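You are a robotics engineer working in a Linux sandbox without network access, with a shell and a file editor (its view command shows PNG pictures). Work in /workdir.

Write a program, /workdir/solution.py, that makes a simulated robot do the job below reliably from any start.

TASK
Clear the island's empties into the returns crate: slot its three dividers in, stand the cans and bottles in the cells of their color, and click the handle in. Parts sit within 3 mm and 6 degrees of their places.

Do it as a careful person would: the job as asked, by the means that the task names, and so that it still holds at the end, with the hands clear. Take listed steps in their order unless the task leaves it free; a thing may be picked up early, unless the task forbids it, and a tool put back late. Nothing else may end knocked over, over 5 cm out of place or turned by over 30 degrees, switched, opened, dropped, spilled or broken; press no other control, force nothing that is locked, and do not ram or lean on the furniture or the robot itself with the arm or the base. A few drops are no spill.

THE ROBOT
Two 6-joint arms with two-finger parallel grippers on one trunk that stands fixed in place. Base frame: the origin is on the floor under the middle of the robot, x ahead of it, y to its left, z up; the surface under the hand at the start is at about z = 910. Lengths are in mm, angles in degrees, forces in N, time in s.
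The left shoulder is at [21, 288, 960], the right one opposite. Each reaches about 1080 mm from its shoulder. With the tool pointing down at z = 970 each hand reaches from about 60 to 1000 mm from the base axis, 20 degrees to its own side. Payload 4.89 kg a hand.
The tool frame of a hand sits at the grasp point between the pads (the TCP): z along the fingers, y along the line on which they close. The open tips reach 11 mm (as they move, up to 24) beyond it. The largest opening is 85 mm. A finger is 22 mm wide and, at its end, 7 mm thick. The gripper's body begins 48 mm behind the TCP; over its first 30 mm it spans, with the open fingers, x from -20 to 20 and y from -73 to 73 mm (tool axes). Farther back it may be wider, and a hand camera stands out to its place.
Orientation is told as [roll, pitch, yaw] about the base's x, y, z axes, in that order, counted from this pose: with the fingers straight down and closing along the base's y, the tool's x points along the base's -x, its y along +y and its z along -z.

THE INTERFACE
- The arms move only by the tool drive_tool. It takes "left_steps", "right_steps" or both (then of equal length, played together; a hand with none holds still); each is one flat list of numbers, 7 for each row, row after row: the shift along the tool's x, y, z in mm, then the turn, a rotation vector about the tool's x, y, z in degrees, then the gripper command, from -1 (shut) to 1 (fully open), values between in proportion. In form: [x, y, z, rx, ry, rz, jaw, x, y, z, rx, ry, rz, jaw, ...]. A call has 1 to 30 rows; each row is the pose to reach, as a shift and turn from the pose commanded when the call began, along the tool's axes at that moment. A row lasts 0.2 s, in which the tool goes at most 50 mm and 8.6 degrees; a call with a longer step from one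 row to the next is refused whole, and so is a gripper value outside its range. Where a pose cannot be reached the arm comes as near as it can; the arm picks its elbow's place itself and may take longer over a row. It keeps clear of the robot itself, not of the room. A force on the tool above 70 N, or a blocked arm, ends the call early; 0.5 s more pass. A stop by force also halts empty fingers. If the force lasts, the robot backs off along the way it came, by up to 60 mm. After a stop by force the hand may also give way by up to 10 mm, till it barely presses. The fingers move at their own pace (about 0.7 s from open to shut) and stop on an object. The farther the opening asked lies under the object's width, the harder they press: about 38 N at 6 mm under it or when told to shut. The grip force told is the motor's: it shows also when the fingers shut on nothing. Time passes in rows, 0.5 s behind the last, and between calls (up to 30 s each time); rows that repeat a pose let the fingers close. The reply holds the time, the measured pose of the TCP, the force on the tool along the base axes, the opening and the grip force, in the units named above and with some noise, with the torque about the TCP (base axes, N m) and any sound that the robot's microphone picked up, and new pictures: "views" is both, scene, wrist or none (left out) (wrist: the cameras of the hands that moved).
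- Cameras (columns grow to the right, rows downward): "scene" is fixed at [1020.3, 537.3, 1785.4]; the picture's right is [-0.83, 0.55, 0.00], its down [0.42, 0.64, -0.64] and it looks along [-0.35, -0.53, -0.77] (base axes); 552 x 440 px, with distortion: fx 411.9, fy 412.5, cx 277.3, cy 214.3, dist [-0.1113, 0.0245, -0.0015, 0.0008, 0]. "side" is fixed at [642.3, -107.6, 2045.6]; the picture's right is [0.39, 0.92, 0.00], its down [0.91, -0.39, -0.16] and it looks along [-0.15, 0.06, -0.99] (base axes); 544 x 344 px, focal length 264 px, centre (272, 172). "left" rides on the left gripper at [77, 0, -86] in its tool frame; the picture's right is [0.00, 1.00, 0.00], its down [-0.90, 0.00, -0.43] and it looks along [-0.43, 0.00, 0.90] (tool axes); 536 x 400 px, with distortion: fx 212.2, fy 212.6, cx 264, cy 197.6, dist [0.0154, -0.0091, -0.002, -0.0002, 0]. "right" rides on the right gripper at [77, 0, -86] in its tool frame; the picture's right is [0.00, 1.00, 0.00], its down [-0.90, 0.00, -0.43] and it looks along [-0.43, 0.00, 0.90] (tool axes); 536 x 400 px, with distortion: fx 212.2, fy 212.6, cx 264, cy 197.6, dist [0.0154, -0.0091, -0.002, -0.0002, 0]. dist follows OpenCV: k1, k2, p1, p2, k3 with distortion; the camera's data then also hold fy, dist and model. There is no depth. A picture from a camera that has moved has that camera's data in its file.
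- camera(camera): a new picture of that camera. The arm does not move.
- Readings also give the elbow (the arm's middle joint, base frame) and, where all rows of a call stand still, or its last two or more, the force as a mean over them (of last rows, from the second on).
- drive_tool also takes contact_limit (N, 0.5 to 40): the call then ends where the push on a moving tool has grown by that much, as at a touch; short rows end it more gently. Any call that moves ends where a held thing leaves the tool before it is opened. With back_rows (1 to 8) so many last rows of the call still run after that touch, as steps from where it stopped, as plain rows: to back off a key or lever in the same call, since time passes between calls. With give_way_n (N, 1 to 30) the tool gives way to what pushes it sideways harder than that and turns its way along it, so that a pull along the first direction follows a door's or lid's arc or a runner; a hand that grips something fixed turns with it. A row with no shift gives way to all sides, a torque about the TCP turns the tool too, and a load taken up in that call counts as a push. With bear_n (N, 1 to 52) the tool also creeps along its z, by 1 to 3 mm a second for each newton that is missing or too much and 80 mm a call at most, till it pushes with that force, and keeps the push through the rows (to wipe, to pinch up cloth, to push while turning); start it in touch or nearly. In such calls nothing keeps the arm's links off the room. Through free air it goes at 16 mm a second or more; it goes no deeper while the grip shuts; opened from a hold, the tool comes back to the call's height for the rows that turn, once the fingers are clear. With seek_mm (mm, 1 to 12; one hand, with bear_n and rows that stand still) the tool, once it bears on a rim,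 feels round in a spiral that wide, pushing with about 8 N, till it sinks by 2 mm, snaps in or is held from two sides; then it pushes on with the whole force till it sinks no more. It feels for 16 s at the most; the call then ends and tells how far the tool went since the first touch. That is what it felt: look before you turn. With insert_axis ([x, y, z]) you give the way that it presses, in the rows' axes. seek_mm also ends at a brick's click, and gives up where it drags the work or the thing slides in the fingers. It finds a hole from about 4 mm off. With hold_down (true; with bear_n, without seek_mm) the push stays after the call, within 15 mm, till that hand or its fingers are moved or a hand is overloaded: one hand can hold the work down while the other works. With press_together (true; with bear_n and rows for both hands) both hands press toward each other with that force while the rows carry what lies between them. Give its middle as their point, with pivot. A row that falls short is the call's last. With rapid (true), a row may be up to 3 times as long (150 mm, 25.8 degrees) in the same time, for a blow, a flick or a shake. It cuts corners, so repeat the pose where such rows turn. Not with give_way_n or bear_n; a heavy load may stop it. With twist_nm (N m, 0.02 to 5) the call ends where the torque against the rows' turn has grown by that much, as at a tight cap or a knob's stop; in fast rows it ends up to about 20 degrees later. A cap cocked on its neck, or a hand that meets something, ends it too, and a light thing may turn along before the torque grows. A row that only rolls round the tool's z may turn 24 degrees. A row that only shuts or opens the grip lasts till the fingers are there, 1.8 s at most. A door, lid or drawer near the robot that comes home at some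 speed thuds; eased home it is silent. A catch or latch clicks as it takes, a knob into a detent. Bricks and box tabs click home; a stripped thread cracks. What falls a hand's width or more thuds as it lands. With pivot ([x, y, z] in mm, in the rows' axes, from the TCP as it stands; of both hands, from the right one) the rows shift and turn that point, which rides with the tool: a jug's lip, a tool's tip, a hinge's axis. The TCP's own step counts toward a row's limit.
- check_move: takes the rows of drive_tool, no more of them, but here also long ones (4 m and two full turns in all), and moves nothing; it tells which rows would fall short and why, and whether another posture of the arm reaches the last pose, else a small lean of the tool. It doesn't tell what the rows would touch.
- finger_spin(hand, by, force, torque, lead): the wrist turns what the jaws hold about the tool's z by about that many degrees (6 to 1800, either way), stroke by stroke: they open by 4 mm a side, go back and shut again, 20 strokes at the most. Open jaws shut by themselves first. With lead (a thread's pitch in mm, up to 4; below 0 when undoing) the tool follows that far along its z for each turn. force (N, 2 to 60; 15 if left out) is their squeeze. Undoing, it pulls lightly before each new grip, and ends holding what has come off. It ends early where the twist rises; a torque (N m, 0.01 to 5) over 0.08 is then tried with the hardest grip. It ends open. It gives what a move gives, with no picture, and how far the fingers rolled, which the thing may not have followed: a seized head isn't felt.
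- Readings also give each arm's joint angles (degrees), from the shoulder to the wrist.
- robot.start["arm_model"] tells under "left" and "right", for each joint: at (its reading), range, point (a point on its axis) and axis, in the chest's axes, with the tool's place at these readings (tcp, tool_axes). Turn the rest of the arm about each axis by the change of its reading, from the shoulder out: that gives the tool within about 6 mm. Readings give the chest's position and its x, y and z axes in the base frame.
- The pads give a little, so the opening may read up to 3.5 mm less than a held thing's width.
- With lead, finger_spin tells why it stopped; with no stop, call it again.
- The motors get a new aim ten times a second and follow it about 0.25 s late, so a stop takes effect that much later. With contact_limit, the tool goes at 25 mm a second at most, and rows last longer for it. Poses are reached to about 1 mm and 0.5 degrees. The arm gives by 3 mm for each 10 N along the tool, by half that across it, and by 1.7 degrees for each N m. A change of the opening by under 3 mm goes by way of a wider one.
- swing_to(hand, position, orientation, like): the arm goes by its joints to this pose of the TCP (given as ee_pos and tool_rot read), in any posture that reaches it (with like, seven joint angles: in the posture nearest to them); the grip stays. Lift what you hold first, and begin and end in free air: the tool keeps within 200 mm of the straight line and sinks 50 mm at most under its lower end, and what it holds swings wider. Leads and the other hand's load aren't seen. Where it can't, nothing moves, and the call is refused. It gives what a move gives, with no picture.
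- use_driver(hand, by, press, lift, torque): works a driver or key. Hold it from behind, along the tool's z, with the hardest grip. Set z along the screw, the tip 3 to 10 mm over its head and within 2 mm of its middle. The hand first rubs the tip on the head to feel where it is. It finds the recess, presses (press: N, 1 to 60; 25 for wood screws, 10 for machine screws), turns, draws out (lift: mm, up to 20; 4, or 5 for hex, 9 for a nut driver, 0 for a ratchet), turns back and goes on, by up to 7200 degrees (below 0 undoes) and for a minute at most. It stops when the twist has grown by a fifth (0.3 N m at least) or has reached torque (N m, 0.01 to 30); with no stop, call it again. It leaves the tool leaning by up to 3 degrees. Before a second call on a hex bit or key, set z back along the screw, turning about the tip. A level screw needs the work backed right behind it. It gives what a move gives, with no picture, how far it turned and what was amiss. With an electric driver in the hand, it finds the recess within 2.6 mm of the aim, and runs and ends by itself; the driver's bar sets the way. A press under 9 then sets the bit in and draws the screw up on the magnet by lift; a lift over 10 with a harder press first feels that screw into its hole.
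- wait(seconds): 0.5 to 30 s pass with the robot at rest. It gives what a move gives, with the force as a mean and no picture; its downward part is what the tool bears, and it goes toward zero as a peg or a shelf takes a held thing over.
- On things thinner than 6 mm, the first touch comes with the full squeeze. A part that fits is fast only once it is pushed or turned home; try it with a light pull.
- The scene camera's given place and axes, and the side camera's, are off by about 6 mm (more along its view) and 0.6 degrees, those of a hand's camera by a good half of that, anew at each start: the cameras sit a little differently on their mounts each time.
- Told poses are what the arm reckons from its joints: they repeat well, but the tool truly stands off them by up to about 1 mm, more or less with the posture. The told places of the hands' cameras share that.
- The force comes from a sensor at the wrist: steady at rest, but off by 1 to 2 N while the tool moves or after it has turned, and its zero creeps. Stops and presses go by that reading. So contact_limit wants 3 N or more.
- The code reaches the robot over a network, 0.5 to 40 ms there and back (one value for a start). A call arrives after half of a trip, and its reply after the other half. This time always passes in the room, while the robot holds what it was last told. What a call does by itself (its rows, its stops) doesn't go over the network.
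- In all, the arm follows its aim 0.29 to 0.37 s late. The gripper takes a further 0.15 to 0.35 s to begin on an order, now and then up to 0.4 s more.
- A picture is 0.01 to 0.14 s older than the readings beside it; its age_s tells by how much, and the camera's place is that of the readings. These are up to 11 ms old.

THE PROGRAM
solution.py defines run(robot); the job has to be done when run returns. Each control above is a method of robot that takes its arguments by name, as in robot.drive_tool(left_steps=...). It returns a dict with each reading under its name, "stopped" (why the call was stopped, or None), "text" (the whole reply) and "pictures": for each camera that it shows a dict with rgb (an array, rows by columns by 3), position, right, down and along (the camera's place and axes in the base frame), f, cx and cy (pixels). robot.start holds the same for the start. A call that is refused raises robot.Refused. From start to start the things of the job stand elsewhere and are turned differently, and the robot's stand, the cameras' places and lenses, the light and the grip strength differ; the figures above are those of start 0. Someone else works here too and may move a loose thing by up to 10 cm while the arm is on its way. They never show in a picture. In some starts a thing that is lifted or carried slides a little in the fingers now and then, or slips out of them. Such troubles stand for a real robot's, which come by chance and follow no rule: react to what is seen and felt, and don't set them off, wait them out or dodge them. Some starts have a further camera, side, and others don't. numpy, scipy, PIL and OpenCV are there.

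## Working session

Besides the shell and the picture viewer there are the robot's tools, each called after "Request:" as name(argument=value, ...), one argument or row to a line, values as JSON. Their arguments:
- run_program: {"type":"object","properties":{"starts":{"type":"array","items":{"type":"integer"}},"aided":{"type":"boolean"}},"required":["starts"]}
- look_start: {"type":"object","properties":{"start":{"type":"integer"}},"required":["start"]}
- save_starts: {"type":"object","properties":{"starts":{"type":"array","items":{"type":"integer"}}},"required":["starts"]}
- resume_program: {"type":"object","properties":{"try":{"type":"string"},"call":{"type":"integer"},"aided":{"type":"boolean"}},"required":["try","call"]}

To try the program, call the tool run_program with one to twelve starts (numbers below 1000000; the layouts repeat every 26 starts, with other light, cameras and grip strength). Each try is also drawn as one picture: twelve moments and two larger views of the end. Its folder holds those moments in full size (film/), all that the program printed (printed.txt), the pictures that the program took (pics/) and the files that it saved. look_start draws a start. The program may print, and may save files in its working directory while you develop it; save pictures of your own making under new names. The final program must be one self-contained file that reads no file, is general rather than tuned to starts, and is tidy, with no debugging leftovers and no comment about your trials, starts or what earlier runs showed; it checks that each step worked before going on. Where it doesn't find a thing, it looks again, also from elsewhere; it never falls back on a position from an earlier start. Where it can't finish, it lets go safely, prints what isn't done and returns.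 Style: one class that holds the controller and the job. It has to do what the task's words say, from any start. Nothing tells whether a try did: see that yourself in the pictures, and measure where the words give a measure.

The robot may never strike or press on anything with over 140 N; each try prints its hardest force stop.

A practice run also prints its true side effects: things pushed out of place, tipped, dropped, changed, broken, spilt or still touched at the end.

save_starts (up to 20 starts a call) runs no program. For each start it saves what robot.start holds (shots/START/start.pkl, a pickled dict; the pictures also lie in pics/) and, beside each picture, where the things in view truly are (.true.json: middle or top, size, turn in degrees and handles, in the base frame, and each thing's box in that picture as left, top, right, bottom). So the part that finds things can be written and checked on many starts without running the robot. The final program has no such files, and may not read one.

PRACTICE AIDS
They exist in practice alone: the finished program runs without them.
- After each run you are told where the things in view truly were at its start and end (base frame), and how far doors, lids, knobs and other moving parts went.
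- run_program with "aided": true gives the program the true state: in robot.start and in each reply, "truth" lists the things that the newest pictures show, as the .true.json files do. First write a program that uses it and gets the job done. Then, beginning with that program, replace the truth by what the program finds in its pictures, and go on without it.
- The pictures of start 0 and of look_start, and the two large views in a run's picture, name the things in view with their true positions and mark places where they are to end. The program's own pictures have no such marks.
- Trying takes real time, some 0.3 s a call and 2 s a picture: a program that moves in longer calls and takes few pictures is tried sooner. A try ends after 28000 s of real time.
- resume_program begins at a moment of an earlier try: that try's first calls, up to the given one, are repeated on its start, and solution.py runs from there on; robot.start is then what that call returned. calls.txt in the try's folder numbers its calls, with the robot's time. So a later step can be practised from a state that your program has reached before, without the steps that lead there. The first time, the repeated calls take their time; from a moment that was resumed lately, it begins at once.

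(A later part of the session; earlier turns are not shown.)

```bash
cd /workdir && sed -n 1,330p src/e_job.py
```

```text
# ---------------------------------------------------------------------------------- the job

STAGES = (("long",), ("short",), ("green", "red", "bottle"), ("handle",))
NAMES = {"long": "long divider", "short": "short divider", "green": "green can", "red": "red can",
         "bottle": "bottle", "handle": "handle", "crate": "crate"}
SURVEYS = (                              # the left tool's places and forward leans, for two rounds
    (((600, 170, 1320), 22), ((470, 320, 1370), 10)),
    (((450, 200, 1330), 16), ((660, 330, 1340), 16)))
MOST_TRIES = 24                          # looks and carries for the things of one kind
UNSEEN = (make_thing("island", pose((150, -1500, TABLE))),     # kept clear of till it is mapped
          make_thing("clutter", pose((900, 0, TABLE)), [box((0, 0, 0), (560, 900, POST + 8))]))


class CratePacker:
    """Controls the robot and does the job. A step that goes wrong raises RuntimeError."""

    def __init__(self, robot):
        self.robot, self.readings = robot, robot.start
        self.aim = {hand: self.tool(hand) for hand in HANDS}
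        self.opening = dict.fromkeys(HANDS, OPEN)
        self.cameras = {name: Record(name=name, mount=np.eye(4), white=None)
                        for name in robot.start["pictures"]}
        self.things, self.crate, self.hold = list(UNSEEN), None, None
        self.surveys, self.tries = cycle(SURVEYS), Counter()
        self.misses = []                 # the tool's poses at grips that came to nothing

    # ---- moving

    def tool(self, hand):
        frame = pose(self.readings[hand + "_ee_pos"])
        angles = self.readings[hand + "_tool_rot"]
        frame[:3, :3] = Rotation.from_euler("xyz", angles, degrees=True).as_matrix()
        return frame @ DOWN

    def gap(self, hand):
        return float(np.clip(self.readings[hand + "_finger_gap"], 0, OPEN))

    def drive(self, hand, poses, **options):
        """Drives the tool through the poses; tells why it stopped early, if it did."""
        while poses:
            poses = line(self.aim[hand], poses[0], 45, 8) + poses[1:]
            part, poses, rows = poses[:30], poses[30:], []
            for step in inverse(self.aim[hand]) @ np.array(part):
                rows += [*step[:3, 3], *turn_of(step), 2 * self.opening[hand] / OPEN - 1]
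            steps = {hand + "_steps": [float(number) for number in rows]}
            self.readings = self.robot.drive_tool(**steps, **options)
            self.aim[hand] = self.tool(hand) if self.readings["stopped"] else part[-1]
            if self.hold and self.hold.hand == hand:
                self.hold.thing.pose = self.tool(hand) @ self.hold.pose
            if self.readings["stopped"]:
                return self.readings["stopped"]
        return None

    def settle(self, hand, goal):
        """Brings the tool, which is at rest in free air, exactly to a pose close by."""
        self.aim[hand] = self.tool(hand)
        self.drive(hand, line(self.aim[hand], goal, 8, 3) + [goal] * 2)

    def feel_to(self, hand, goal, limit=7.0):
        """Goes straight toward the goal until a touch; tells how far from the goal it ended."""
        self.drive(hand, line(self.aim[hand], goal, 4, 2) + [goal], contact_limit=limit)
        return sum(apart(self.tool(hand), goal))

    def route(self, hand, goal):
        things, load, other = self.things, None, OTHER[hand]
        other_arm = robot_spheres(other, self.tool(other), self.gap(other))
        if self.hold:
            held, things = self.hold.thing, without(things, self.hold.thing)
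            if self.hold.hand == hand:
                load = load_spheres(held.kind, self.hold.pose)
            else:
                other_arm = np.concatenate([other_arm, load_spheres(held.kind, held.pose)])
        return find_route(hand, self.tool(hand), goal, self.gap(hand), things, load, other_arm)

    def move(self, hand, goal, route=None):
        """Takes the tool to the goal, clear of everything."""
        route = route or self.route(hand, goal)
        if not route:
            raise RuntimeError(f"the {hand} hand has no free way")
        stopped = self.drive(hand, route + [goal] * 2)
        if not stopped and sum(apart(self.tool(hand), goal)) > 8:
            stopped = self.drive(hand, [goal] * 5)
        if stopped or sum(apart(self.tool(hand), goal)) > 8:
            self.aim[hand] = self.tool(hand)
            raise RuntimeError(f"the {hand} hand didn't arrive: {stopped or 'it fell short'}")

    def go_to_first(self, choices):
        """Of choices (hand, tool pose, option), takes the first with a free way; gives its option."""
        for hand, goal, option in choices:
            self.park(OTHER[hand])
            route = self.route(hand, goal)
            if route:
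                self.move(hand, goal, route)
                return option
        raise RuntimeError("no hand has a free way")

    def park(self, hand):
        if sum(apart(self.tool(hand), PARK[hand])) > 10:
            self.move(hand, PARK[hand])

    def set_jaws(self, hand, opening):
        if opening != self.opening[hand]:
            self.opening[hand] = opening
            self.drive(hand, [self.aim[hand]])

    # ---- looking

    def snap(self, camera):
        if camera in HANDS:
            self.drive(camera, [self.aim[camera]], views="wrist")
            reply = self.readings
        else:
            reply = self.robot.camera(camera=camera)
        tools, gaps = ({hand: read(hand) for hand in HANDS} for read in (self.tool, self.gap))
        return make_view(self.cameras[camera], reply["pictures"][camera], tools, gaps)

    def look_at(self, thing, hands, distance, lean, taken=()):
        """A close picture of the thing, from another side than the views already taken."""
        options = [o for hand in hands for o in view_options(hand, thing, self.things, distance, lean)]
        for option in options:
            way, turn = apart(self.tool(option.hand), option.tool)
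            option.cost += way / 300 + turn / 90
            for way, turn in (apart(view.tool @ pose(EYE), option.tool @ pose(EYE)) for view in taken):
                option.cost += max(0, 200 - way) / 20 + max(0, 90 - turn) / 6
        hand = self.go_to_first((o.hand, o.tool, o) for o in cheapest(options)[:5]).hand
        self.set_jaws(hand, OPEN)
        return self.snap(hand)

    def look_round(self, thing, hands, distance, lean, count):
        """Close pictures of the thing from several sides."""
        taken = []
        for _ in range(count):
            taken.append(self.look_at(thing, hands, distance, lean, taken))
        return taken

    def overview(self, hands=HANDS):
        """Pictures of the whole island, from the fixed cameras and these hands."""
        for hand in HANDS:
            self.park(hand)
        views = [self.snap(camera) for camera in self.cameras if camera not in HANDS]
        survey = next(self.surveys)
        for hand in hands:
            self.set_jaws(hand, OPEN)
            views.append(self.snap(hand))
            for (x, y, z), lean in survey:
                goal = pose((x, y * SIDE[hand], z), (0, -lean, 0)) @ DOWN
                if route := self.route(hand, goal):
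                    self.move(hand, goal, route)
                    views.append(self.snap(hand))
            self.park(hand)
        return views

    def calibrate(self, hand, views):
        """Learns how the hand's camera sits, from the crate in these and new views; gives the new."""
        own, taken = [view for view in views if view.camera.name == hand], []
        for lean in (20, 35):
            taken += self.look_round(self.crate, [hand], 330, lean, 4)
            if fit_mount(own + taken[-4:], self.crate, without(self.things, *UNSEEN)):
                return taken
            own = []
            self.locate_crate(taken)
        raise RuntimeError(f"the {hand} camera's pictures of the crate don't agree")

    def discover(self):
        """Finds the island and the crate, calibrates the cameras on it and finds the other things."""
        for _ in range(3):
            views = self.overview()
            for camera in self.cameras.values():
                camera.white = island_colour([view for view in views if view.camera is camera])
            known = [find_island(views)]
            for frame in likely_poses("crate", scan(views, known), 1):
                for view in best_views(make_thing("crate", frame), views):
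                    known += confirm("crate", [frame], [view], known, 2 - len(known))
            if len(known) == 2:
                break
        else:
            raise RuntimeError("the crate isn't to be seen")
        self.crate = known[1]
        self.things = [*known, find_clutter(views, known), UNSEEN[1]]
        for hand in HANDS:
            views += self.calibrate(hand, views)
        for view in views:
            if view.tool is None:
                align(view, self.crate, known)
        track(known[0], views, [], (20, 20, 0, 0, 0, 0))
        self.things = known
        self.take_stock(views, ("block", *DIVIDERS, *CANS), ("bottle", "handle"))
        if any(map(self.missing, ROUND + SLIM)):
            self.look_again()

    def of_kind(self, *kinds):
        return [thing for kind in kinds for thing in self.things if thing.kind == kind]

    def missing(self, kind):
        return (1 if kind == "block" else len(seats(kind))) - len(self.of_kind(kind))

    def take_stock(self, views, *rounds):
        """Finds the missing things of each round's kinds, if upright, and maps what else is about."""
        self.things = without(self.things, *self.of_kind("clutter"))
        for kinds in rounds:
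            found = scan(views, self.things)
            for kind in filter(self.missing, kinds):
                frames = upright_poses(kind, found, self.things, self.missing(kind) + 3)
                self.things += confirm(kind, frames, views, self.things, self.missing(kind))
        self.things.append(find_clutter(views, self.things))

    def hunt(self, kind, views):
        """Finds a lost thing however it lies, by close looks where the views hint at it; gives these."""
        known, taken = without(self.things, *self.of_kind("clutter")), []
        for guess in fallen_guesses(kind, views, self.crate, known):
            taken += self.look_round(guess, HANDS, 250, 30, 3)
            if thing := fit_fallen(guess, taken[-3:], known):
                self.things.append(thing)
                break
        return taken

    def look_again(self, stuck=()):
        """Surveys the island anew, and more closely round the things of the kinds that are stuck."""
        views = self.overview()
        self.locate_crate(views)
        for thing in self.waiting(("block", *SLIM, *ROUND)):
            shown, thing.views = best_views(thing, views), []
            lost = thing.fallen or track(thing, shown, self.things, PLAY[thing.kind]) < SURE
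            if lost and thing.kind != "block":
                self.things = without(self.things, thing)
        self.take_stock(views, ("block", *CANS), ("bottle",))
        close = [view for kind in SLIM + ROUND if self.missing(kind) for view in self.hunt(kind, views)]
        for thing in self.waiting(stuck):
            close += self.look_round(thing, HANDS, 330, 40, 3)
        if close:
            self.take_stock(views + close)
        for thing in self.things:
            thing.misses = self.misses
        self.check_cells()

    def locate_crate(self, views):
        """Measures the crate, and seeks it nearby if it isn't where it was."""
        if not self.check_crate(best_views(self.crate, views)):
            frames = [shifted(self.crate.pose, (x, y, 0))
                      for x, y in product(range(-100, 101, 25), repeat=2)]
            crates = confirm("crate", frames, views, [], 1)
            if not crates:
                raise RuntimeError("the crate isn't to be seen")
            self.move_crate(crates[0].pose)

    def move_crate(self, frame):
        """Notes a new pose of the crate and of what is seated in it."""
        self.crate.pose = frame
        for thing in self.things:
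            if thing.seat is not None:
                thing.pose = frame @ seats(thing.kind)[thing.seat]

    def check_crate(self, views, glimpse=False):
        """Measures the crate; tells whether the views show it. A poor glimpse only tells a large shift."""
        before = self.crate.pose
        score = track(self.crate, views, self.things, (10, 10, 0, 0, 0, 3)) / SURE
        needed = 1.45 if glimpse and apart(before, self.crate.pose)[0] < 6 else 0.75
        self.move_crate(self.crate.pose if score > needed else before)
        return score > 0.75

    def measure(self, thing, view):
        """Measures the thing in this and the camera's earlier views; tells whether it is there."""
        before, views = thing.pose, [v for v in thing.views if v.camera is view.camera] + [view]
        search(thing, views, self.things, FALLEN_PLAY if thing.fallen else PLAY[thing.kind])
        seen = edge_scores(thing, [view], self.things, thing.pose[None])[0] > SURE
        thing.pose, thing.views = (thing.pose, views) if seen else (before, [])
        return seen

    def inspect(self, thing, hand):
        if not self.measure(thing, self.look_at(thing, [hand], 250, 25)):
            raise RuntimeError(f"the {NAMES[thing.kind]} isn't where it was")

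    # ---- handling

    def holds(self, hand, kind, width):
        if dents(kind, width):
            return self.readings[hand + "_finger_force"] > 2
        return abs(self.gap(hand) - width) < 1.2 + width / 25

    def close_on(self, hand, kind, width):
        """Shuts the jaws on a thing, gently if it dents; tells whether they hold it."""
        for opening in (width + 3, width - 0.2, width - 3.3) if dents(kind, width) else (0.0,):
            self.set_jaws(hand, opening)
        return self.holds(hand, kind, width)

    def withdraw(self, hand, opening, back=APPROACH):
        """Opens the jaws so far and draws the hand back."""
        self.set_jaws(hand, min(opening, OPEN))
        self.drive(hand, line(self.aim[hand], self.aim[hand] @ back, 10))

    def release(self):
        hold, self.hold = self.hold, None
        self.withdraw(hold.hand, hold.grip.width + 12)

    def seize(self, hand, thing, grip, target):
        """Feels the hand from just behind the target to it, and grips the thing there."""
        self.settle(hand, target @ APPROACH)
        if self.feel_to(hand, target) > 3 or not self.close_on(hand, thing.kind, grip.width):
            self.withdraw(hand, grip.opening, inverse(self.aim[hand]) @ target @ APPROACH)
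            raise RuntimeError(f"the fingers missed the {NAMES[thing.kind]}")
        self.hold = Record(hand=hand, thing=thing, grip=grip, pose=inverse(grip.pose),
                           home=self.aim[hand] @ inverse(grip.pose))
        thing.views = []

    def take(self, plan):
        """Grips the plan's thing where it is, after a last look at it."""
        hand, thing, grasp = plan.hand, plan.thing, plan.pick.turn @ plan.grip.pose
        self.park(OTHER[hand])
        self.set_jaws(hand, plan.grip.opening)
        self.move(hand, thing.pose @ grasp @ APPROACH)
        if not self.measure(thing, self.snap(hand)):
            raise RuntimeError(f"the {NAMES[thing.kind]} isn't where it was")
        self.seize(hand, thing, plan.grip, thing.pose @ grasp)

    def still_holds(self):
        return self.holds(self.hold.hand, self.hold.thing.kind, self.hold.grip.width)

    def check_hold(self):
        if not self.still_holds():
            raise RuntimeError(f"the {NAMES[self.hold.thing.kind]} has slipped out")

    def gauge(self):
        """Shows the held thing to the other hand's camera, to learn how it has slid in the fingers."""
        hand, thing, views = self.hold.hand, self.hold.thing, []
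        self.check_hold()
        shown, lookouts = showing(hand, self.hold.pose)
        self.go_to_first([(hand, shown, None)])
        self.set_jaws(OTHER[hand], OPEN)
```

```bash
cd /workdir && sed -n 331,610p src/e_job.py; cat fake.py
```

```text
        for goal in lookouts:
            self.move(OTHER[hand], goal)
            views.append(self.snap(OTHER[hand]))
        slid = make_thing(thing.kind, thing.pose)
        if search(slid, views, [], self.hold.grip.play) > 0.75 * SURE:
            thing.pose, self.hold.pose = slid.pose, inverse(self.tool(hand)) @ slid.pose

    def hand_over(self, onward):
        """Passes the held thing to the other hand, which takes it with one of the onward grips."""
        self.gauge()
        hold, taker = self.hold, OTHER[self.hold.hand]
        meeting = plan_meeting(hold.hand, hold.pose, onward, without(self.things, hold.thing))
        if not meeting:
            raise RuntimeError(f"the {NAMES[hold.thing.kind]} can't be passed on")
        self.go_to_first([(hold.hand, meeting.tool, None)])
        target = hold.thing.pose @ meeting.turn @ meeting.grip.pose
        self.set_jaws(taker, meeting.grip.opening)
        self.move(taker, target @ FAR_BACK)
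        self.seize(taker, hold.thing, meeting.grip, target)
        self.withdraw(hold.hand, hold.grip.opening, FAR_BACK)

    def line_up(self, goal):
        """Brings the held thing over its goal, by sight; gives the thing's poses on the way in."""
        hand, thing, surveyed = self.hold.hand, self.hold.thing, False
        grip = Record(pose=inverse(self.hold.pose), width=self.hold.grip.width)
        for _ in range(4):
            options = place_options(hand, thing.kind, grip, goal, without(self.things, thing))
            for option in options:
                option.cost += min(sum(apart(self.tool(hand), option.tools[0])) / 4, 8)
            place = self.go_to_first((hand, o.tools[0], o) for o in cheapest(options)[:4])
            self.check_hold()
            if goal.seat is not None:
                if not self.check_crate([self.snap(hand)], glimpse=True) and not surveyed:
                    self.locate_crate(self.overview([OTHER[hand]]))
                    surveyed = True
                goal.pose = self.crate.pose @ seats(thing.kind)[goal.seat]
            way = goal.pose @ place.way
            if sum(apart(self.tool(hand), way[0] @ grip.pose)) < 8:
                return way
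        raise RuntimeError(f"the {NAMES[thing.kind]} doesn't come into line")

    def ease_to(self, hand, goal):
        """Feels the held thing on, joggling it where it catches; tells whether it came close."""
        for swing in (2, -3):
            if self.feel_to(hand, goal) <= 12:
                return True
            pressed = line(self.aim[hand], goal, 1)[0]
            self.drive(hand, [pressed @ pose((0, swing * k, 0)) for k in (0.5, 1, 1, 0, -1, -1, -0.5, 0)])
        return self.feel_to(hand, goal) <= 12

    def put(self, goal):
        """Brings the held thing to its goal, feels it in and lets go."""
        hand, thing, mute = self.hold.hand, self.hold.thing, 0
        clicks = thing.kind == "handle" and goal.seat is not None
        for sidestep in sidesteps(thing.kind):
            tools = list(self.line_up(goal) @ sidestep @ inverse(self.hold.pose))
            self.settle(hand, tools[0])
            passed = list(takewhile(partial(self.ease_to, hand), tools[1:]))
            if len(passed) == len(tools) - 1:
                if not clicks or self.click_in(hand):
                    self.release()
                    thing.pose, thing.fallen = goal.pose, lies(goal)
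                    return
                mute += 1
            self.drive(hand, chain([self.aim[hand]] + tools[:-1][len(passed)::-1], 8))
            if mute == 3:
                self.turn_over()
                break
            self.gauge()
        raise RuntimeError(f"the {NAMES[thing.kind]} doesn't go in")

    def turn_over(self):
        """Has the other hand lay the held handle down on its other face: only one way up clicks."""
        hold = self.hold
        for spot in free_spots(hold.thing, self.things):
            if onward := onward_grips(OTHER[hold.hand], hold.thing, spot, self.things):
                hold.pose, hold.home = hold.pose @ OVER, hold.home @ OVER
                self.hand_over(onward)
                self.put(spot)
                return

    def click_in(self, hand):
        """Presses the handle into its forks; tells whether it then holds against a light pull."""
        self.drive(hand, line(self.aim[hand], shifted(self.aim[hand], -7 * UP), 1.0), contact_limit=16)
        seated, forces = self.tool(hand), []
        for rise in (0.5, 2.5, 0.5):
            self.drive(hand, [shifted(seated, rise * UP)] * 3)
            forces.append(self.readings[hand + "_ft_force"][2])
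        return forces[1] < min(forces[0] - 2.5, -2)

    def check_seated(self, thing, hand, seat):
        """Looks whether the thing sits in its seat, in doubt twice, and if so counts it as done."""
        play, creep = (CELL_PLAY, 2) if thing.kind in ROUND else ((0, 14, 16, 0, 6, 6), 0)
        views = []
        for allowed in (2.3, 2.6 + 0.4 * thing.seatings):
            glimpse = thing.kind in ROUND and not views
            views.append(self.snap(hand) if glimpse else self.look_at(thing, [hand], 250, 35, views))
            self.check_crate(views, glimpse)
            thing.pose = home = self.crate.pose @ seats(thing.kind)[seat]
            seen = track(thing, views, self.things, play, creep) > 0.75 * SURE
            if seen and misplacement(thing, home) < allowed:
                thing.seat = seat
                return
        thing.seatings, thing.fallen = thing.seatings + 1, thing.kind in SLIM
        if not seen:
            raise RuntimeError(f"the {NAMES[thing.kind]} doesn't show in its seat")

    def check_cells(self):
        """Before the handle goes in, looks from three sides whether all stand in the middle of their cells."""
        if self.undone(ROUND) or not self.undone(["handle"]):
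            return
        views = self.look_round(self.crate, HANDS, 380, 20, 3)
        self.check_crate(views)
        for thing in self.of_kind(*ROUND):
            goal = Record(pose=thing.pose, seat=thing.seat)
            seen = search(thing, views, self.things, CELL_PLAY) > SURE
            astray = seen and misplacement(thing, goal.pose) > 2.2 + 0.3 * thing.seatings
            if astray and plan_carry(thing, goal, self.things):
                thing.seat, thing.seatings = None, thing.seatings + 1

    def nudge(self, goal):
        """Sets the held can or bottle, which stands in its cell, into the middle of it."""
        hand = self.hold.hand
        start, end = self.aim[hand], shifted(self.aim[hand], goal.pose[:3, 3] - self.hold.home[:3, 3])
        self.drive(hand, chain([start, shifted(start, 4 * UP), shifted(end, 4 * UP)], 2))
        self.feel_to(hand, end)
        self.release()

    def carry(self, plan):
        """Takes the plan's thing to its goal."""
        hand, thing, goal = plan.hand, plan.thing, plan.goal
        self.take(plan)
        if thing.kind in ROUND and not thing.fallen and misplacement(thing, goal.pose) < 6:
            self.nudge(goal)
        else:
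            self.drive(hand, line(self.aim[hand], shifted(self.aim[hand], plan.pick.lift), 8))
            self.check_hold()
            if plan.onward:
                self.hand_over(plan.onward)
            hand = self.hold.hand
            self.put(goal)
        if goal.seat is not None:
            self.check_seated(thing, hand, goal.seat)
        if thing.kind in ROUND:
            self.check_cells()

    def draw(self, drag):
        """Takes the crate by a wall or a post and draws it along its lane."""
        self.take(drag)
        self.hold.pose = inverse(drag.pick.turn @ drag.grip.pose)
        self.drive(drag.hand, chain([self.aim[drag.hand]] + drag.way, 8))
        self.hold = None
        self.withdraw(drag.hand, drag.grip.opening)
        self.inspect(self.crate, drag.hand)

    def let_go(self):
        """Sets down what a hand still holds: where it came from, or else on a free spot."""
        hold = self.hold
        if hold and self.still_holds():
            frames = [hold.home] + [spot.pose @ turn for spot in free_spots(hold.thing, self.things)
                                    for turn in turns_of(hold.thing.kind)]
            goal = self.go_to_first((hold.hand, shifted(tool, LIFT * UP), tool)
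                                    for tool in frames @ inverse(hold.pose))
            self.settle(hold.hand, self.aim[hold.hand])
            self.feel_to(hold.hand, goal)
            self.release()
        elif hold:  # it has fallen, and is somewhere below
            hold.thing.pose[2, 3], hold.thing.fallen = TABLE + FOOT[hold.thing.kind], True
            self.hold = None
            self.set_jaws(hold.hand, hold.grip.opening)

    def recover(self, stuck=()):
        """Empties the hands and takes stock anew, with a second go if that meets trouble too."""
        try:
            self.let_go()
            self.look_again(stuck)
        except RuntimeError as trouble:
            print(f"Looking once more: {trouble}.")
            self.let_go()
            self.look_again()

    def attempt(self, plan):
        """Carries out the plan, or first has a close look at its thing; recovers from trouble."""
        self.tries[plan.thing.kind] += 1
        if self.tries[plan.thing.kind] > MOST_TRIES:
            raise RuntimeError(f"too many tries with the {NAMES[plan.thing.kind]} have failed")
        try:
            if plan.thing is self.crate:
                self.draw(plan)
            elif any(view.camera.name == plan.hand for view in plan.thing.views):
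                self.carry(plan)
            else:
                self.inspect(plan.thing, plan.hand)
        except RuntimeError as trouble:
            print(f"Looking again: {trouble}.")
            self.recover()

    # ---- the steps in their order

    def waiting(self, kinds):
        return [thing for thing in self.of_kind(*kinds) if thing.seat is None]

    def undone(self, kinds):
        return [NAMES[kind] for kind in kinds if self.missing(kind) or self.waiting([kind])]

    def bring_crate_near(self):
        """Draws the crate over the island if it stands too far off to be packed."""
        while drag := plan_drag(self.crate, self.things):
            while hindering := [thing for thing in self.waiting(LOOSE) if hinders(thing, drag)]:
                plan = plan_clearing(drag, hindering, self.things)
                if not plan:
                    return
                self.attempt(plan)
            self.attempt(drag)

    def next_plan(self, waiting):
        """The next carry: straight to a seat, else by way of a free spot, else clearing the way.

        Of two seats the more awkward one is served first, while there is room for a slanted hand.
        """
        for thing in waiting:
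            for goal in open_goals(thing.kind, self.crate.pose, self.things):
                plan = misplacement(thing, goal.pose) < 30 and plan_carry(thing, goal, self.things)
                if plan:
                    return plan
        stuck = []
        for kind in dict.fromkeys(t.kind for t in waiting):
            alike = [t for t in waiting if t.kind == kind]
            choices = [(cheapest(plan_carry(thing, goal, self.things) for thing in alike), goal)
                       for goal in open_goals(kind, self.crate.pose, self.things)]
            plans, goal = max(choices, key=lambda c: c[0][0].cost if c[0] else np.inf)
            if kind in LOOSE and not (plans and plans[0].cost < 36):
                plans = cheapest(plans + [plan_detour(t, t, goal, self.things) for t in alike])
            if kind in SLIM and not plans:
                plans = cheapest(plan_handover(t, goal, self.things) for t in alike)
            if plans:
                return plans[0]
            stuck += [(thing, goal) for thing in alike]
        for (thing, goal), other in product(stuck, self.waiting(LOOSE)):
            if other is not thing and plan_carry(thing, goal, without(self.things, other)):
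                if plan := plan_detour(other, thing, goal, self.things):
                    return plan
        return (best_of(plan_making_room(thing, self.things) for thing in waiting)
                or best_of(plan_giving_way(self.crate, thing, self.things) for thing in waiting))

    def work(self):
        """Seats the things stage by stage; where it is stuck, it looks round anew."""
        self.discover()
        self.bring_crate_near()
        while kinds := next(filter(self.undone, STAGES), None):
            if plan := self.next_plan(self.waiting(kinds)):
                self.attempt(plan)
                continue
            self.tries[kinds] += 1
            if self.tries[kinds] > 3:
                raise RuntimeError(f"a {self.undone(kinds)[0]} isn't to be found or to be reached")
            self.recover(("crate", *kinds))
            self.bring_crate_near()

    def run(self):
        """Does the job, takes the hands clear and tells what is left undone."""
        for step in (self.work, self.let_go, *(partial(self.park, hand) for hand in HANDS)):
            try:
                step()
            except (RuntimeError, self.robot.Refused) as trouble:
                print(f"Stopped: {trouble}.")
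        undone = self.undone(sum(STAGES, ()))
        print(f"Not done: {', '.join(undone)}." if undone else "The crate is packed.")


def run(robot):
    CratePacker(robot).run()
# kinematic offline run of the job's planning in the true world (numbers) or a saved one (strings)
from dv import *
import tw
np.set_printoptions(suppress=True,precision=0,linewidth=200)
class G(S.CratePacker):
    def __init__(s,n):
        s.n=n; s.T=None; super().__init__(S.Record(start=tw.start(int(str(n).split('_')[0])%26),Refused=KeyError)); s.T=dict(s.aim); s.rows=0; s.calls=0; s.log=[]
    def discover(s):
        n=len(s.overview()),len(s.overview()); s.log.append('views%d,%d'%(n[0]-len(s.cameras),n[1]-len(s.cameras)))
        s.things=tw.world(S,s.n) if type(s.n)==int else [S.Record(**{**vars(S.make_thing(*w[:3])),'seat':w[3] if len(w)>3 else None}) for w in pickle.load(open('v/w_%s.pkl'%s.n,'rb'))]
        s.crate=s.of_kind('crate')[0]
    def tool(s,h): return s.T[h] if s.T else super().tool(h)
    def gap(s,h): return s.hold.grip.width if s.hold and s.hold.hand==h else s.opening[h]
    def drive(s,h,P,**k):
        s.T[h]=s.aim[h]=P[-1]; s.rows+=len(P); s.calls+=1+len(P)//31
        if S.arm_posture(h,np.array(P))[0].min()<-1: s.log.append('REACH!')
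        if s.hold and s.hold.hand==h: s.hold.thing.pose=P[-1]@s.hold.pose
    def snap(s,c): return S.Record(tool=s.T.get(c),camera=s.cameras[c])
    def holds(s,*a): return True
    def measure(s,t,v): t.views.append(v); return True
    def check_crate(s,v,glimpse=0): return True
    def check_cells(s):
        if s.undone(S.ROUND) or not s.undone(["handle"]): return
        s.look_round(s.crate,S.HANDS,380,20,3); s.log.append("audit")
    def click_in(s,h): return True
    def check_seated(s,t,h,g):
        t.seat=g
        if t.kind not in S.ROUND: s.look_at(t,[h],250,35)
    def gauge(s):
        old,S.search=S.search,lambda *a:0
        try: super().gauge(); s.log.append('gauged')
        finally: S.search=old
    def put(s,goal):
        if '-g' in sys.argv: s.line_up(goal); s.gauge(); s.log.pop()
        super().put(goal)
    def look_again(s,*a): s.log.append('RECOVER')
    def take(s,p):
        s.log.append(f"{p.thing.kind[:3]}{'H' if getattr(p,'onward',0) else ''}:{p.hand[0]}{round(np.degrees(np.arcsin(p.grip.pose[0,2]))):+d}{'c%d'%p.grip.cant if p.grip.cant else ''}({p.cost:.0f})"+(f"->{p.way[-1][:2,3]-p.way[0][:2,3]}" if p.thing is s.crate else '' if p.goal.seat is not None else f"->{p.goal.pose[:2,3]}"))
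        if "-v" in sys.argv: print(s.log[-1],round(time.process_time()),flush=True)
        super().take(p)
if __name__=='__main__':
  for n in eval(sys.argv[1]):
    t0=time.time(); f=G(n); f.run()
    print(n,' '.join(f.log),'sim %.0fs cpu %.0fs'%(f.rows*.2+f.calls*.5,time.time()-t0),flush=True)
```

```bash
cd /workdir && cat src/c_view.py src/d_fit.py
```

```text
# --------------------------------------------------------------------------------- pictures

STUFFS = ("red", "green", "blue", "wood", "brown", "clear", "top")
GLOSS = {"red": 0.9, "green": 0.9}


def eye_of(view):
    """The camera's pose, with what has been learnt about its mount."""
    return view.told @ view.camera.mount


def project(view, points):
    """The pixels of points; those behind the camera come out far off the picture."""
    eye = eye_of(view)
    local = (points - eye[:3, 3]) @ eye[:3, :3]
    depth = np.maximum(local[..., 2], 1e-3)
    x, y = np.clip(local[..., 0] / depth, -9, 9), np.clip(local[..., 1] / depth, -9, 9)
    k1, k2, p1, p2, k3 = view.distortion
    square = np.minimum(x * x + y * y, 3.0)
    scale = 1 + square * (k1 + square * (k2 + square * k3)) + 2 * (p1 * y + p2 * x)
    return np.stack([x * scale + p2 * square, y * scale + p1 * square], -1) * view.focal + view.centre


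def sample(image, pixels, interpolation=cv2.INTER_LINEAR):
    """The image's values at these pixels, zero outside it."""
    flat = pixels.reshape(-1, 2).astype(np.float32)
    padded = np.resize(flat, (len(flat) // 512 + 1, 512, 2))
    values = cv2.remap(image, padded, None, interpolation).reshape(-1, *image.shape[2:])
    return values[:len(flat)].reshape(pixels.shape[:-1] + image.shape[2:])


def blot(view, shapes):
    """A mask that is 0 over each of these convex clouds of points and 1 elsewhere."""
    mask, eye = np.ones(view.rgb.shape[:2], np.float32), eye_of(view)
    for points in shapes:
        points = points[unit(points - eye[:3, 3]) @ eye[:3, 2] > 0.3]
        if len(points):
            cv2.fillConvexPoly(mask, cv2.convexHull(project(view, points).round().astype(np.int32)), 0)
    return mask


def robot_mask(view, tools, gaps):
    """1 where the picture shows the room, 0 where it may show the robot."""
    ball = unit(np.array(list(product((-1, 0, 1), repeat=3))))
    mask = blot(view, [sphere[:3] + sphere[3] * ball for hand in HANDS if hand != view.camera.name
                       for sphere in robot_spheres(hand, tools[hand], gaps[hand])])
    if view.camera.name in HANDS:
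        own = [*hand_spheres(gaps[view.camera.name])[0],
               *np.linspace((15, -75, -64, 10), (15, 75, -64, 10), 31)]
        fingers = blot(view, [apply(view.tool, s[:3] + (s[3] + 3.5) * ball) for s in own])
        mask *= np.minimum.accumulate(fingers)
    return mask


def edges_of(view, kind):
    """The picture as it best shows the edges of such a thing (a shiny can shows by hue), and its grain.

    The grain is the direction of the edge at each pixel, as a vector at twice its angle; short if faint.
    """
    gloss = GLOSS.get(kind, 0.0)
    if gloss not in view.edges:
        image = view.rgb - gloss * view.rgb.mean(2, keepdims=True)
        x, y = (cv2.Sobel(image, -1, k, 1 - k) / 8 for k in (1, 0))
        xx, yy, xy = (x * x).sum(2), (y * y).sum(2), (x * y).sum(2)
        grain = np.dstack([xx - yy, 2 * xy]) / (xx + yy + 2 + 3 * np.median(xx + yy))[..., None]
        view.edges[gloss] = Record(image=image, grain=grain)
    return view.edges[gloss]


def make_view(camera, picture, tools, gaps):
    told = pose(picture["position"])
    axes = np.transpose([picture["right"], picture["down"], picture["along"]])
    told[:3, :3] = Rotation.from_matrix(axes).as_matrix()
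    view = Record(camera=camera, told=told, tool=tools.get(camera.name), edges={},
                  rgb=cv2.GaussianBlur(np.asarray(picture["rgb"], np.float32), (0, 0), 0.8),
                  centre=(picture["cx"] - 0.5, picture["cy"] - 0.5),
                  focal=(picture["f"], picture.get("fy", picture["f"])),
                  distortion=picture.get("dist", np.zeros(5)))
    view.free = robot_mask(view, tools, gaps)
    return view


def island_colour(views):
    """The colour in which one camera shows the island's top: the commonest light one there."""
    points = np.array(list(product(range(340, 1080, 10), range(-330, 500, 10), [TABLE])))
    colours = np.concatenate([sample(v.rgb, project(v, points))[sample(v.free, project(v, points)) == 1]
                              for v in views])
    low, high = np.percentile(colours.sum(1), (50, 85))
    return np.median(colours[(colours.sum(1) >= low) & (colours.sum(1) <= high)], 0)


def ramp(values, none, full):
    return np.clip((values - none) / (full - none), 0, 1)


def tones_of(view):
    """The picture's colours against that of the island's top, as logarithms."""
    return np.log((view.rgb + 6) / (view.camera.white + 6))


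def stuffs(view):
    """How much each pixel looks like each of STUFFS."""
    red, green, blue = tones_of(view).transpose(2, 0, 1)
    light, warm, cool = (red + green + blue) / 3, red - green, blue - green
    grey = ramp(np.hypot(warm, cool), 0.2, 0.1) * ramp(light, -1.1, -0.8)
    tint = cv2.GaussianBlur(cool - warm / 2, (0, 0), 1)
    local_tint = cv2.medianBlur(np.uint8(255 * ramp(tint, -0.25, 0.25)), 71) / 510 - 0.25
    top = np.maximum(grey * ramp(np.abs(tint), 0.1, 0.06), ramp(view.rgb.min(2), 215, 240))
    return np.float32(np.dstack([
        ramp(warm, 0.3, 0.5) * ramp(cool, -0.4, -0.2),
        ramp(warm, 0.02, -0.08) * ramp(cool, -0.15, -0.3),
        ramp(warm, -0.1, -0.25) * ramp(cool, 0.15, 0.3),
        ramp(np.abs(warm - 0.2), 0.2, 0.1) * ramp(np.abs(cool + 0.4), 0.3, 0.2),
        ramp(light, -0.35, -0.6) * ramp(np.abs(warm - 0.2), 0.24, 0.14) * ramp(cool, -0.3, -0.18),
        grey * ramp(tint - local_tint, 0.015, 0.05) * ramp(light, 0.25, 0.0),
        cv2.morphologyEx(top, cv2.MORPH_OPEN, np.ones((5, 5)))]))


# ------------------------------------------------------------------------ measuring by edges

SURE = 0.33                              # the edge score from which a thing counts as seen
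PLAY = {kind: (24, 24, 0, 0, 0, 0) if kind in ROUND else (16, 10, 0, 0, 0, 5) for kind in SKIN}
CELL_PLAY = (8, 8, 0, 0, 0, 0)
FALLEN_PLAY = (6, 4, 4, 4, 2, 3)
MOUNT_PLAY = (4, 4, 6, 0.5, 0.5, 0.5)
CAN = [lathe((32.7, -48), (33, 42), (31.5, 50), (27.6, 61.5)), lathe((27.3, 56.5), (27.6, 61.5))]
PAINT = [lathe((32.7, -48), (33, 42), (31.5, 50), (27.3, 56.5)), lathe((32.7, -48))]  # of a lying can
ROUNDS = {  # convex parts that show by their outline
    "crate": [lathe((23.7, FLOOR)) + (x, s * PITCH / 2, 0) for x in COLUMN.values() for s in (-1, 1)],
    "bottle": [lathe((32, -89), (32, -10), (31.5, 40), (30.5, 53), (27.5, 64)),
               lathe((15.3, 92), (15, 104)), lathe((15, 104))],
    "red": CAN, "green": CAN,
}
NOTCHES = {
    "crate": [box((s * 120, 0, POST - 10), (4, 6.5, 10)) for s in (-1, 1)],
    "long": [box((s * PITCH / 2, 0, 15.5), (3, 2.5, 15.5)) for s in (-1, 1)],
    "short": [box((0, 0, -15.5), (3, 2.5, 15.5))],
}
CORNERS = np.array(list(product((-1, 1), repeat=3)))
BOX_EDGES = np.array([(a, b) for a, b in combinations(CORNERS, 2) if norm(a - b) == 2])


def outline(points, eye):
    """The outline of a convex cloud of points as the eye sees it, in straight pieces."""
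    sights = unit(points - eye)
    flat = sights @ np.linalg.svd(sights, full_matrices=False)[2][1:].T
    rim = points[cv2.convexHull(np.float32(1000 * flat), returnPoints=False).ravel()]
    return np.stack([rim, np.roll(rim, 1, 0)], 1)


def contour(thing, view, things):
    """Short strokes along the thing's edges that the view can show, as pairs of points in its frame."""
    eye = eye_of(view)[:3, 3]
    own_eye = apply(inverse(thing.pose), eye)
    boxes = [] if thing.kind in ROUND else thing.solids + NOTCHES.get(thing.kind, [])
    rounds = PAINT if thing.kind in CANS and own_eye[2] < 75 else ROUNDS.get(thing.kind, [])
    edges = np.concatenate([solid.centre + solid.half * BOX_EDGES for solid in boxes]
                           + [outline(points, own_eye) for points in rounds])
    lengths = view.focal[0] * norm(unit(edges[:, 0] - own_eye) - unit(edges[:, 1] - own_eye))
    strokes = np.array([a + np.outer((k + 0.5, k + 0.6), b - a) / count
                        for (a, b), count in zip(edges, (lengths / 3 + 0.8).astype(int))
                        for k in range(count)])
    points = apply(thing.pose, strokes[:, 0])
    covered = hidden(eye, points, without(things, thing), 2.5)
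    return strokes[~covered & ~hidden(eye, points, [thing], 0 if boxes else -3)]


def in_picture(view, strokes):
    """The pixels of strokes and their normals there."""
    pixels = project(view, strokes)
    return pixels[..., 0, :], unit(pixels[..., 1, :] - pixels[..., 0, :])[..., ::-1] * (1, -1)


def nearest_edges(thing, view, strokes, reach):
    """Finds the picture's edge beside each stroke, so many pixels off at the most."""
    pixels, normals = in_picture(view, apply(thing.pose, strokes))
    steps = np.arange(-reach - 1, reach + 1.1, 0.5)
    across = pixels[:, None] + normals[:, None] * steps[:, None]
    clear = sample(view.free, across).min(1) == 1
    along, image = normals[:, None, ::-1] * (1, -1), edges_of(view, thing.kind).image
    colours = sum(sample(image, across + k * along, cv2.INTER_CUBIC) for k in (-1.2, 0, 1.2)) / 3
    slopes = norm(colours[:, 2:] - colours[:, :-2])
    before, here, after = slopes[:, :-2], slopes[:, 1:-1], slopes[:, 2:]
    offsets = steps[2:-2] + 0.25 * (after - before) / np.maximum(2 * here - before - after, 1e-6)
    strengths = here / (here + 6) * (here > np.maximum(before, after))
    best = np.arange(len(strokes)), (strengths * np.exp(-0.5 * (steps[2:-2] / reach) ** 2)).argmax(1)
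    offsets = np.clip(offsets[best], -reach, reach)
    return Record(view=view, points=strokes[clear, 0], normals=normals[clear], offsets=offsets[clear],
                  pixels=(pixels + normals * offsets[:, None])[clear], weights=strengths[best][clear])


def refine(thing, views, things, play, cameras=(), reaches=(3, 2, 1.5)):
    """Moves the thing, and the mounts of these cameras, till its edges lie on those in the pictures.

    `play` tells how far it may be off along and about its axes. Gives the share of edges that agree.
    """
    contours = [contour(thing, view, things) for view in views]
    starts = np.array([thing.pose] + [camera.mount for camera in cameras])
    scales = np.array([play] + [MOUNT_PLAY] * len(cameras), float)

    def misses(numbers):
        thing.pose, *mounts = starts @ [pose(row[:3], row[3:]) for row in numbers.reshape(-1, 6) * scales]
        for camera, mount in zip(cameras, mounts):
            camera.mount = mount
        return np.concatenate([((project(m.view, apply(thing.pose, m.points)) - m.pixels)
                                * m.normals).sum(1) for m in matches])

    numbers, nudges = np.zeros(scales.size), 0.01 * np.eye(scales.size)
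    for reach in reaches:
        matches = [nearest_edges(thing, v, c, reach) for v, c in zip(views, contours)]
        weights = np.concatenate([m.weights for m in matches])
        slopes = 100 * (np.array([misses(numbers + nudge) for nudge in nudges]) - misses(numbers))
        for _ in range(5):
            errors = misses(numbers)
            pulls = slopes * weights ** 2 / (1 + (3 * errors / reach) ** 2)
            numbers -= np.linalg.solve(pulls @ slopes.T + np.eye(scales.size), pulls @ errors + numbers)
        errors = misses(numbers)
    return (weights * np.exp(-errors ** 2)).sum() / (len(errors) + 5)


def edge_scores(thing, views, things, frames, blur=0.1, weight=lambda view: 1.0):
    """For each pose of the thing, how well the pictures' edges run along its own; 0 by chance."""
    total, count = 0.0, 20.0
    for view in views:
        strokes = contour(thing, view, things)
        strokes = strokes[::len(strokes) * len(frames) // 150000 + 1]
        turns = frames[:, None, :3, :3].transpose(0, 1, 3, 2)
        pixels, normals = in_picture(view, strokes @ turns + frames[:, None, None, :3, 3])
        grain = edges_of(view, thing.kind).grain * view.free[..., None]
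        grain = sample(cv2.GaussianBlur(grain, (0, 0), blur), pixels)
        x, y = normals[..., 0], normals[..., 1]
        total += weight(view) * (grain[..., 0] * (x * x - y * y) + grain[..., 1] * 2 * x * y).sum(1)
        count += (3 * weight(view) * sample(view.free, pixels).sum(1) + len(strokes)) / 4
    return total / count


def search(thing, views, things, play):
    """Moves the thing to the best fit within its play along and about its axes; gives the score.

    Few edges tell the place of a slim thing along its length, so that gets a finer second look.
    """
    for steps in ((2, 2, 2, 4, 2, 1.5), (0.5, 99, 99, 99, 99, 99)):
        grid = product(*(step * np.arange(-(p // step), p // step + 1) for p, step in zip(play, steps)))
        frames = thing.pose @ np.array([pose(row[:3], row[3:]) for row in grid])
        thing.pose = frames[edge_scores(thing, views, things, frames).argmax()]
        refine(thing, views, things, np.minimum(play, 3), reaches=(1.5 + steps[0], 2, 1.5))
    return edge_scores(thing, views, things, thing.pose[None])[0]


def track(thing, views, things, play, creep=(2, 2, 0, 0, 0, 1)):
    """Like search, but the thing keeps close to its pose unless another fits clearly better."""
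    rival = make_thing(thing.kind, thing.pose)
    rival_score = search(rival, views, without(things, thing), play)
    score = search(thing, views, things, np.minimum(play, creep))
    if rival_score > max(score + 0.08, SURE):
        thing.pose, score = rival.pose, rival_score
    return score
```

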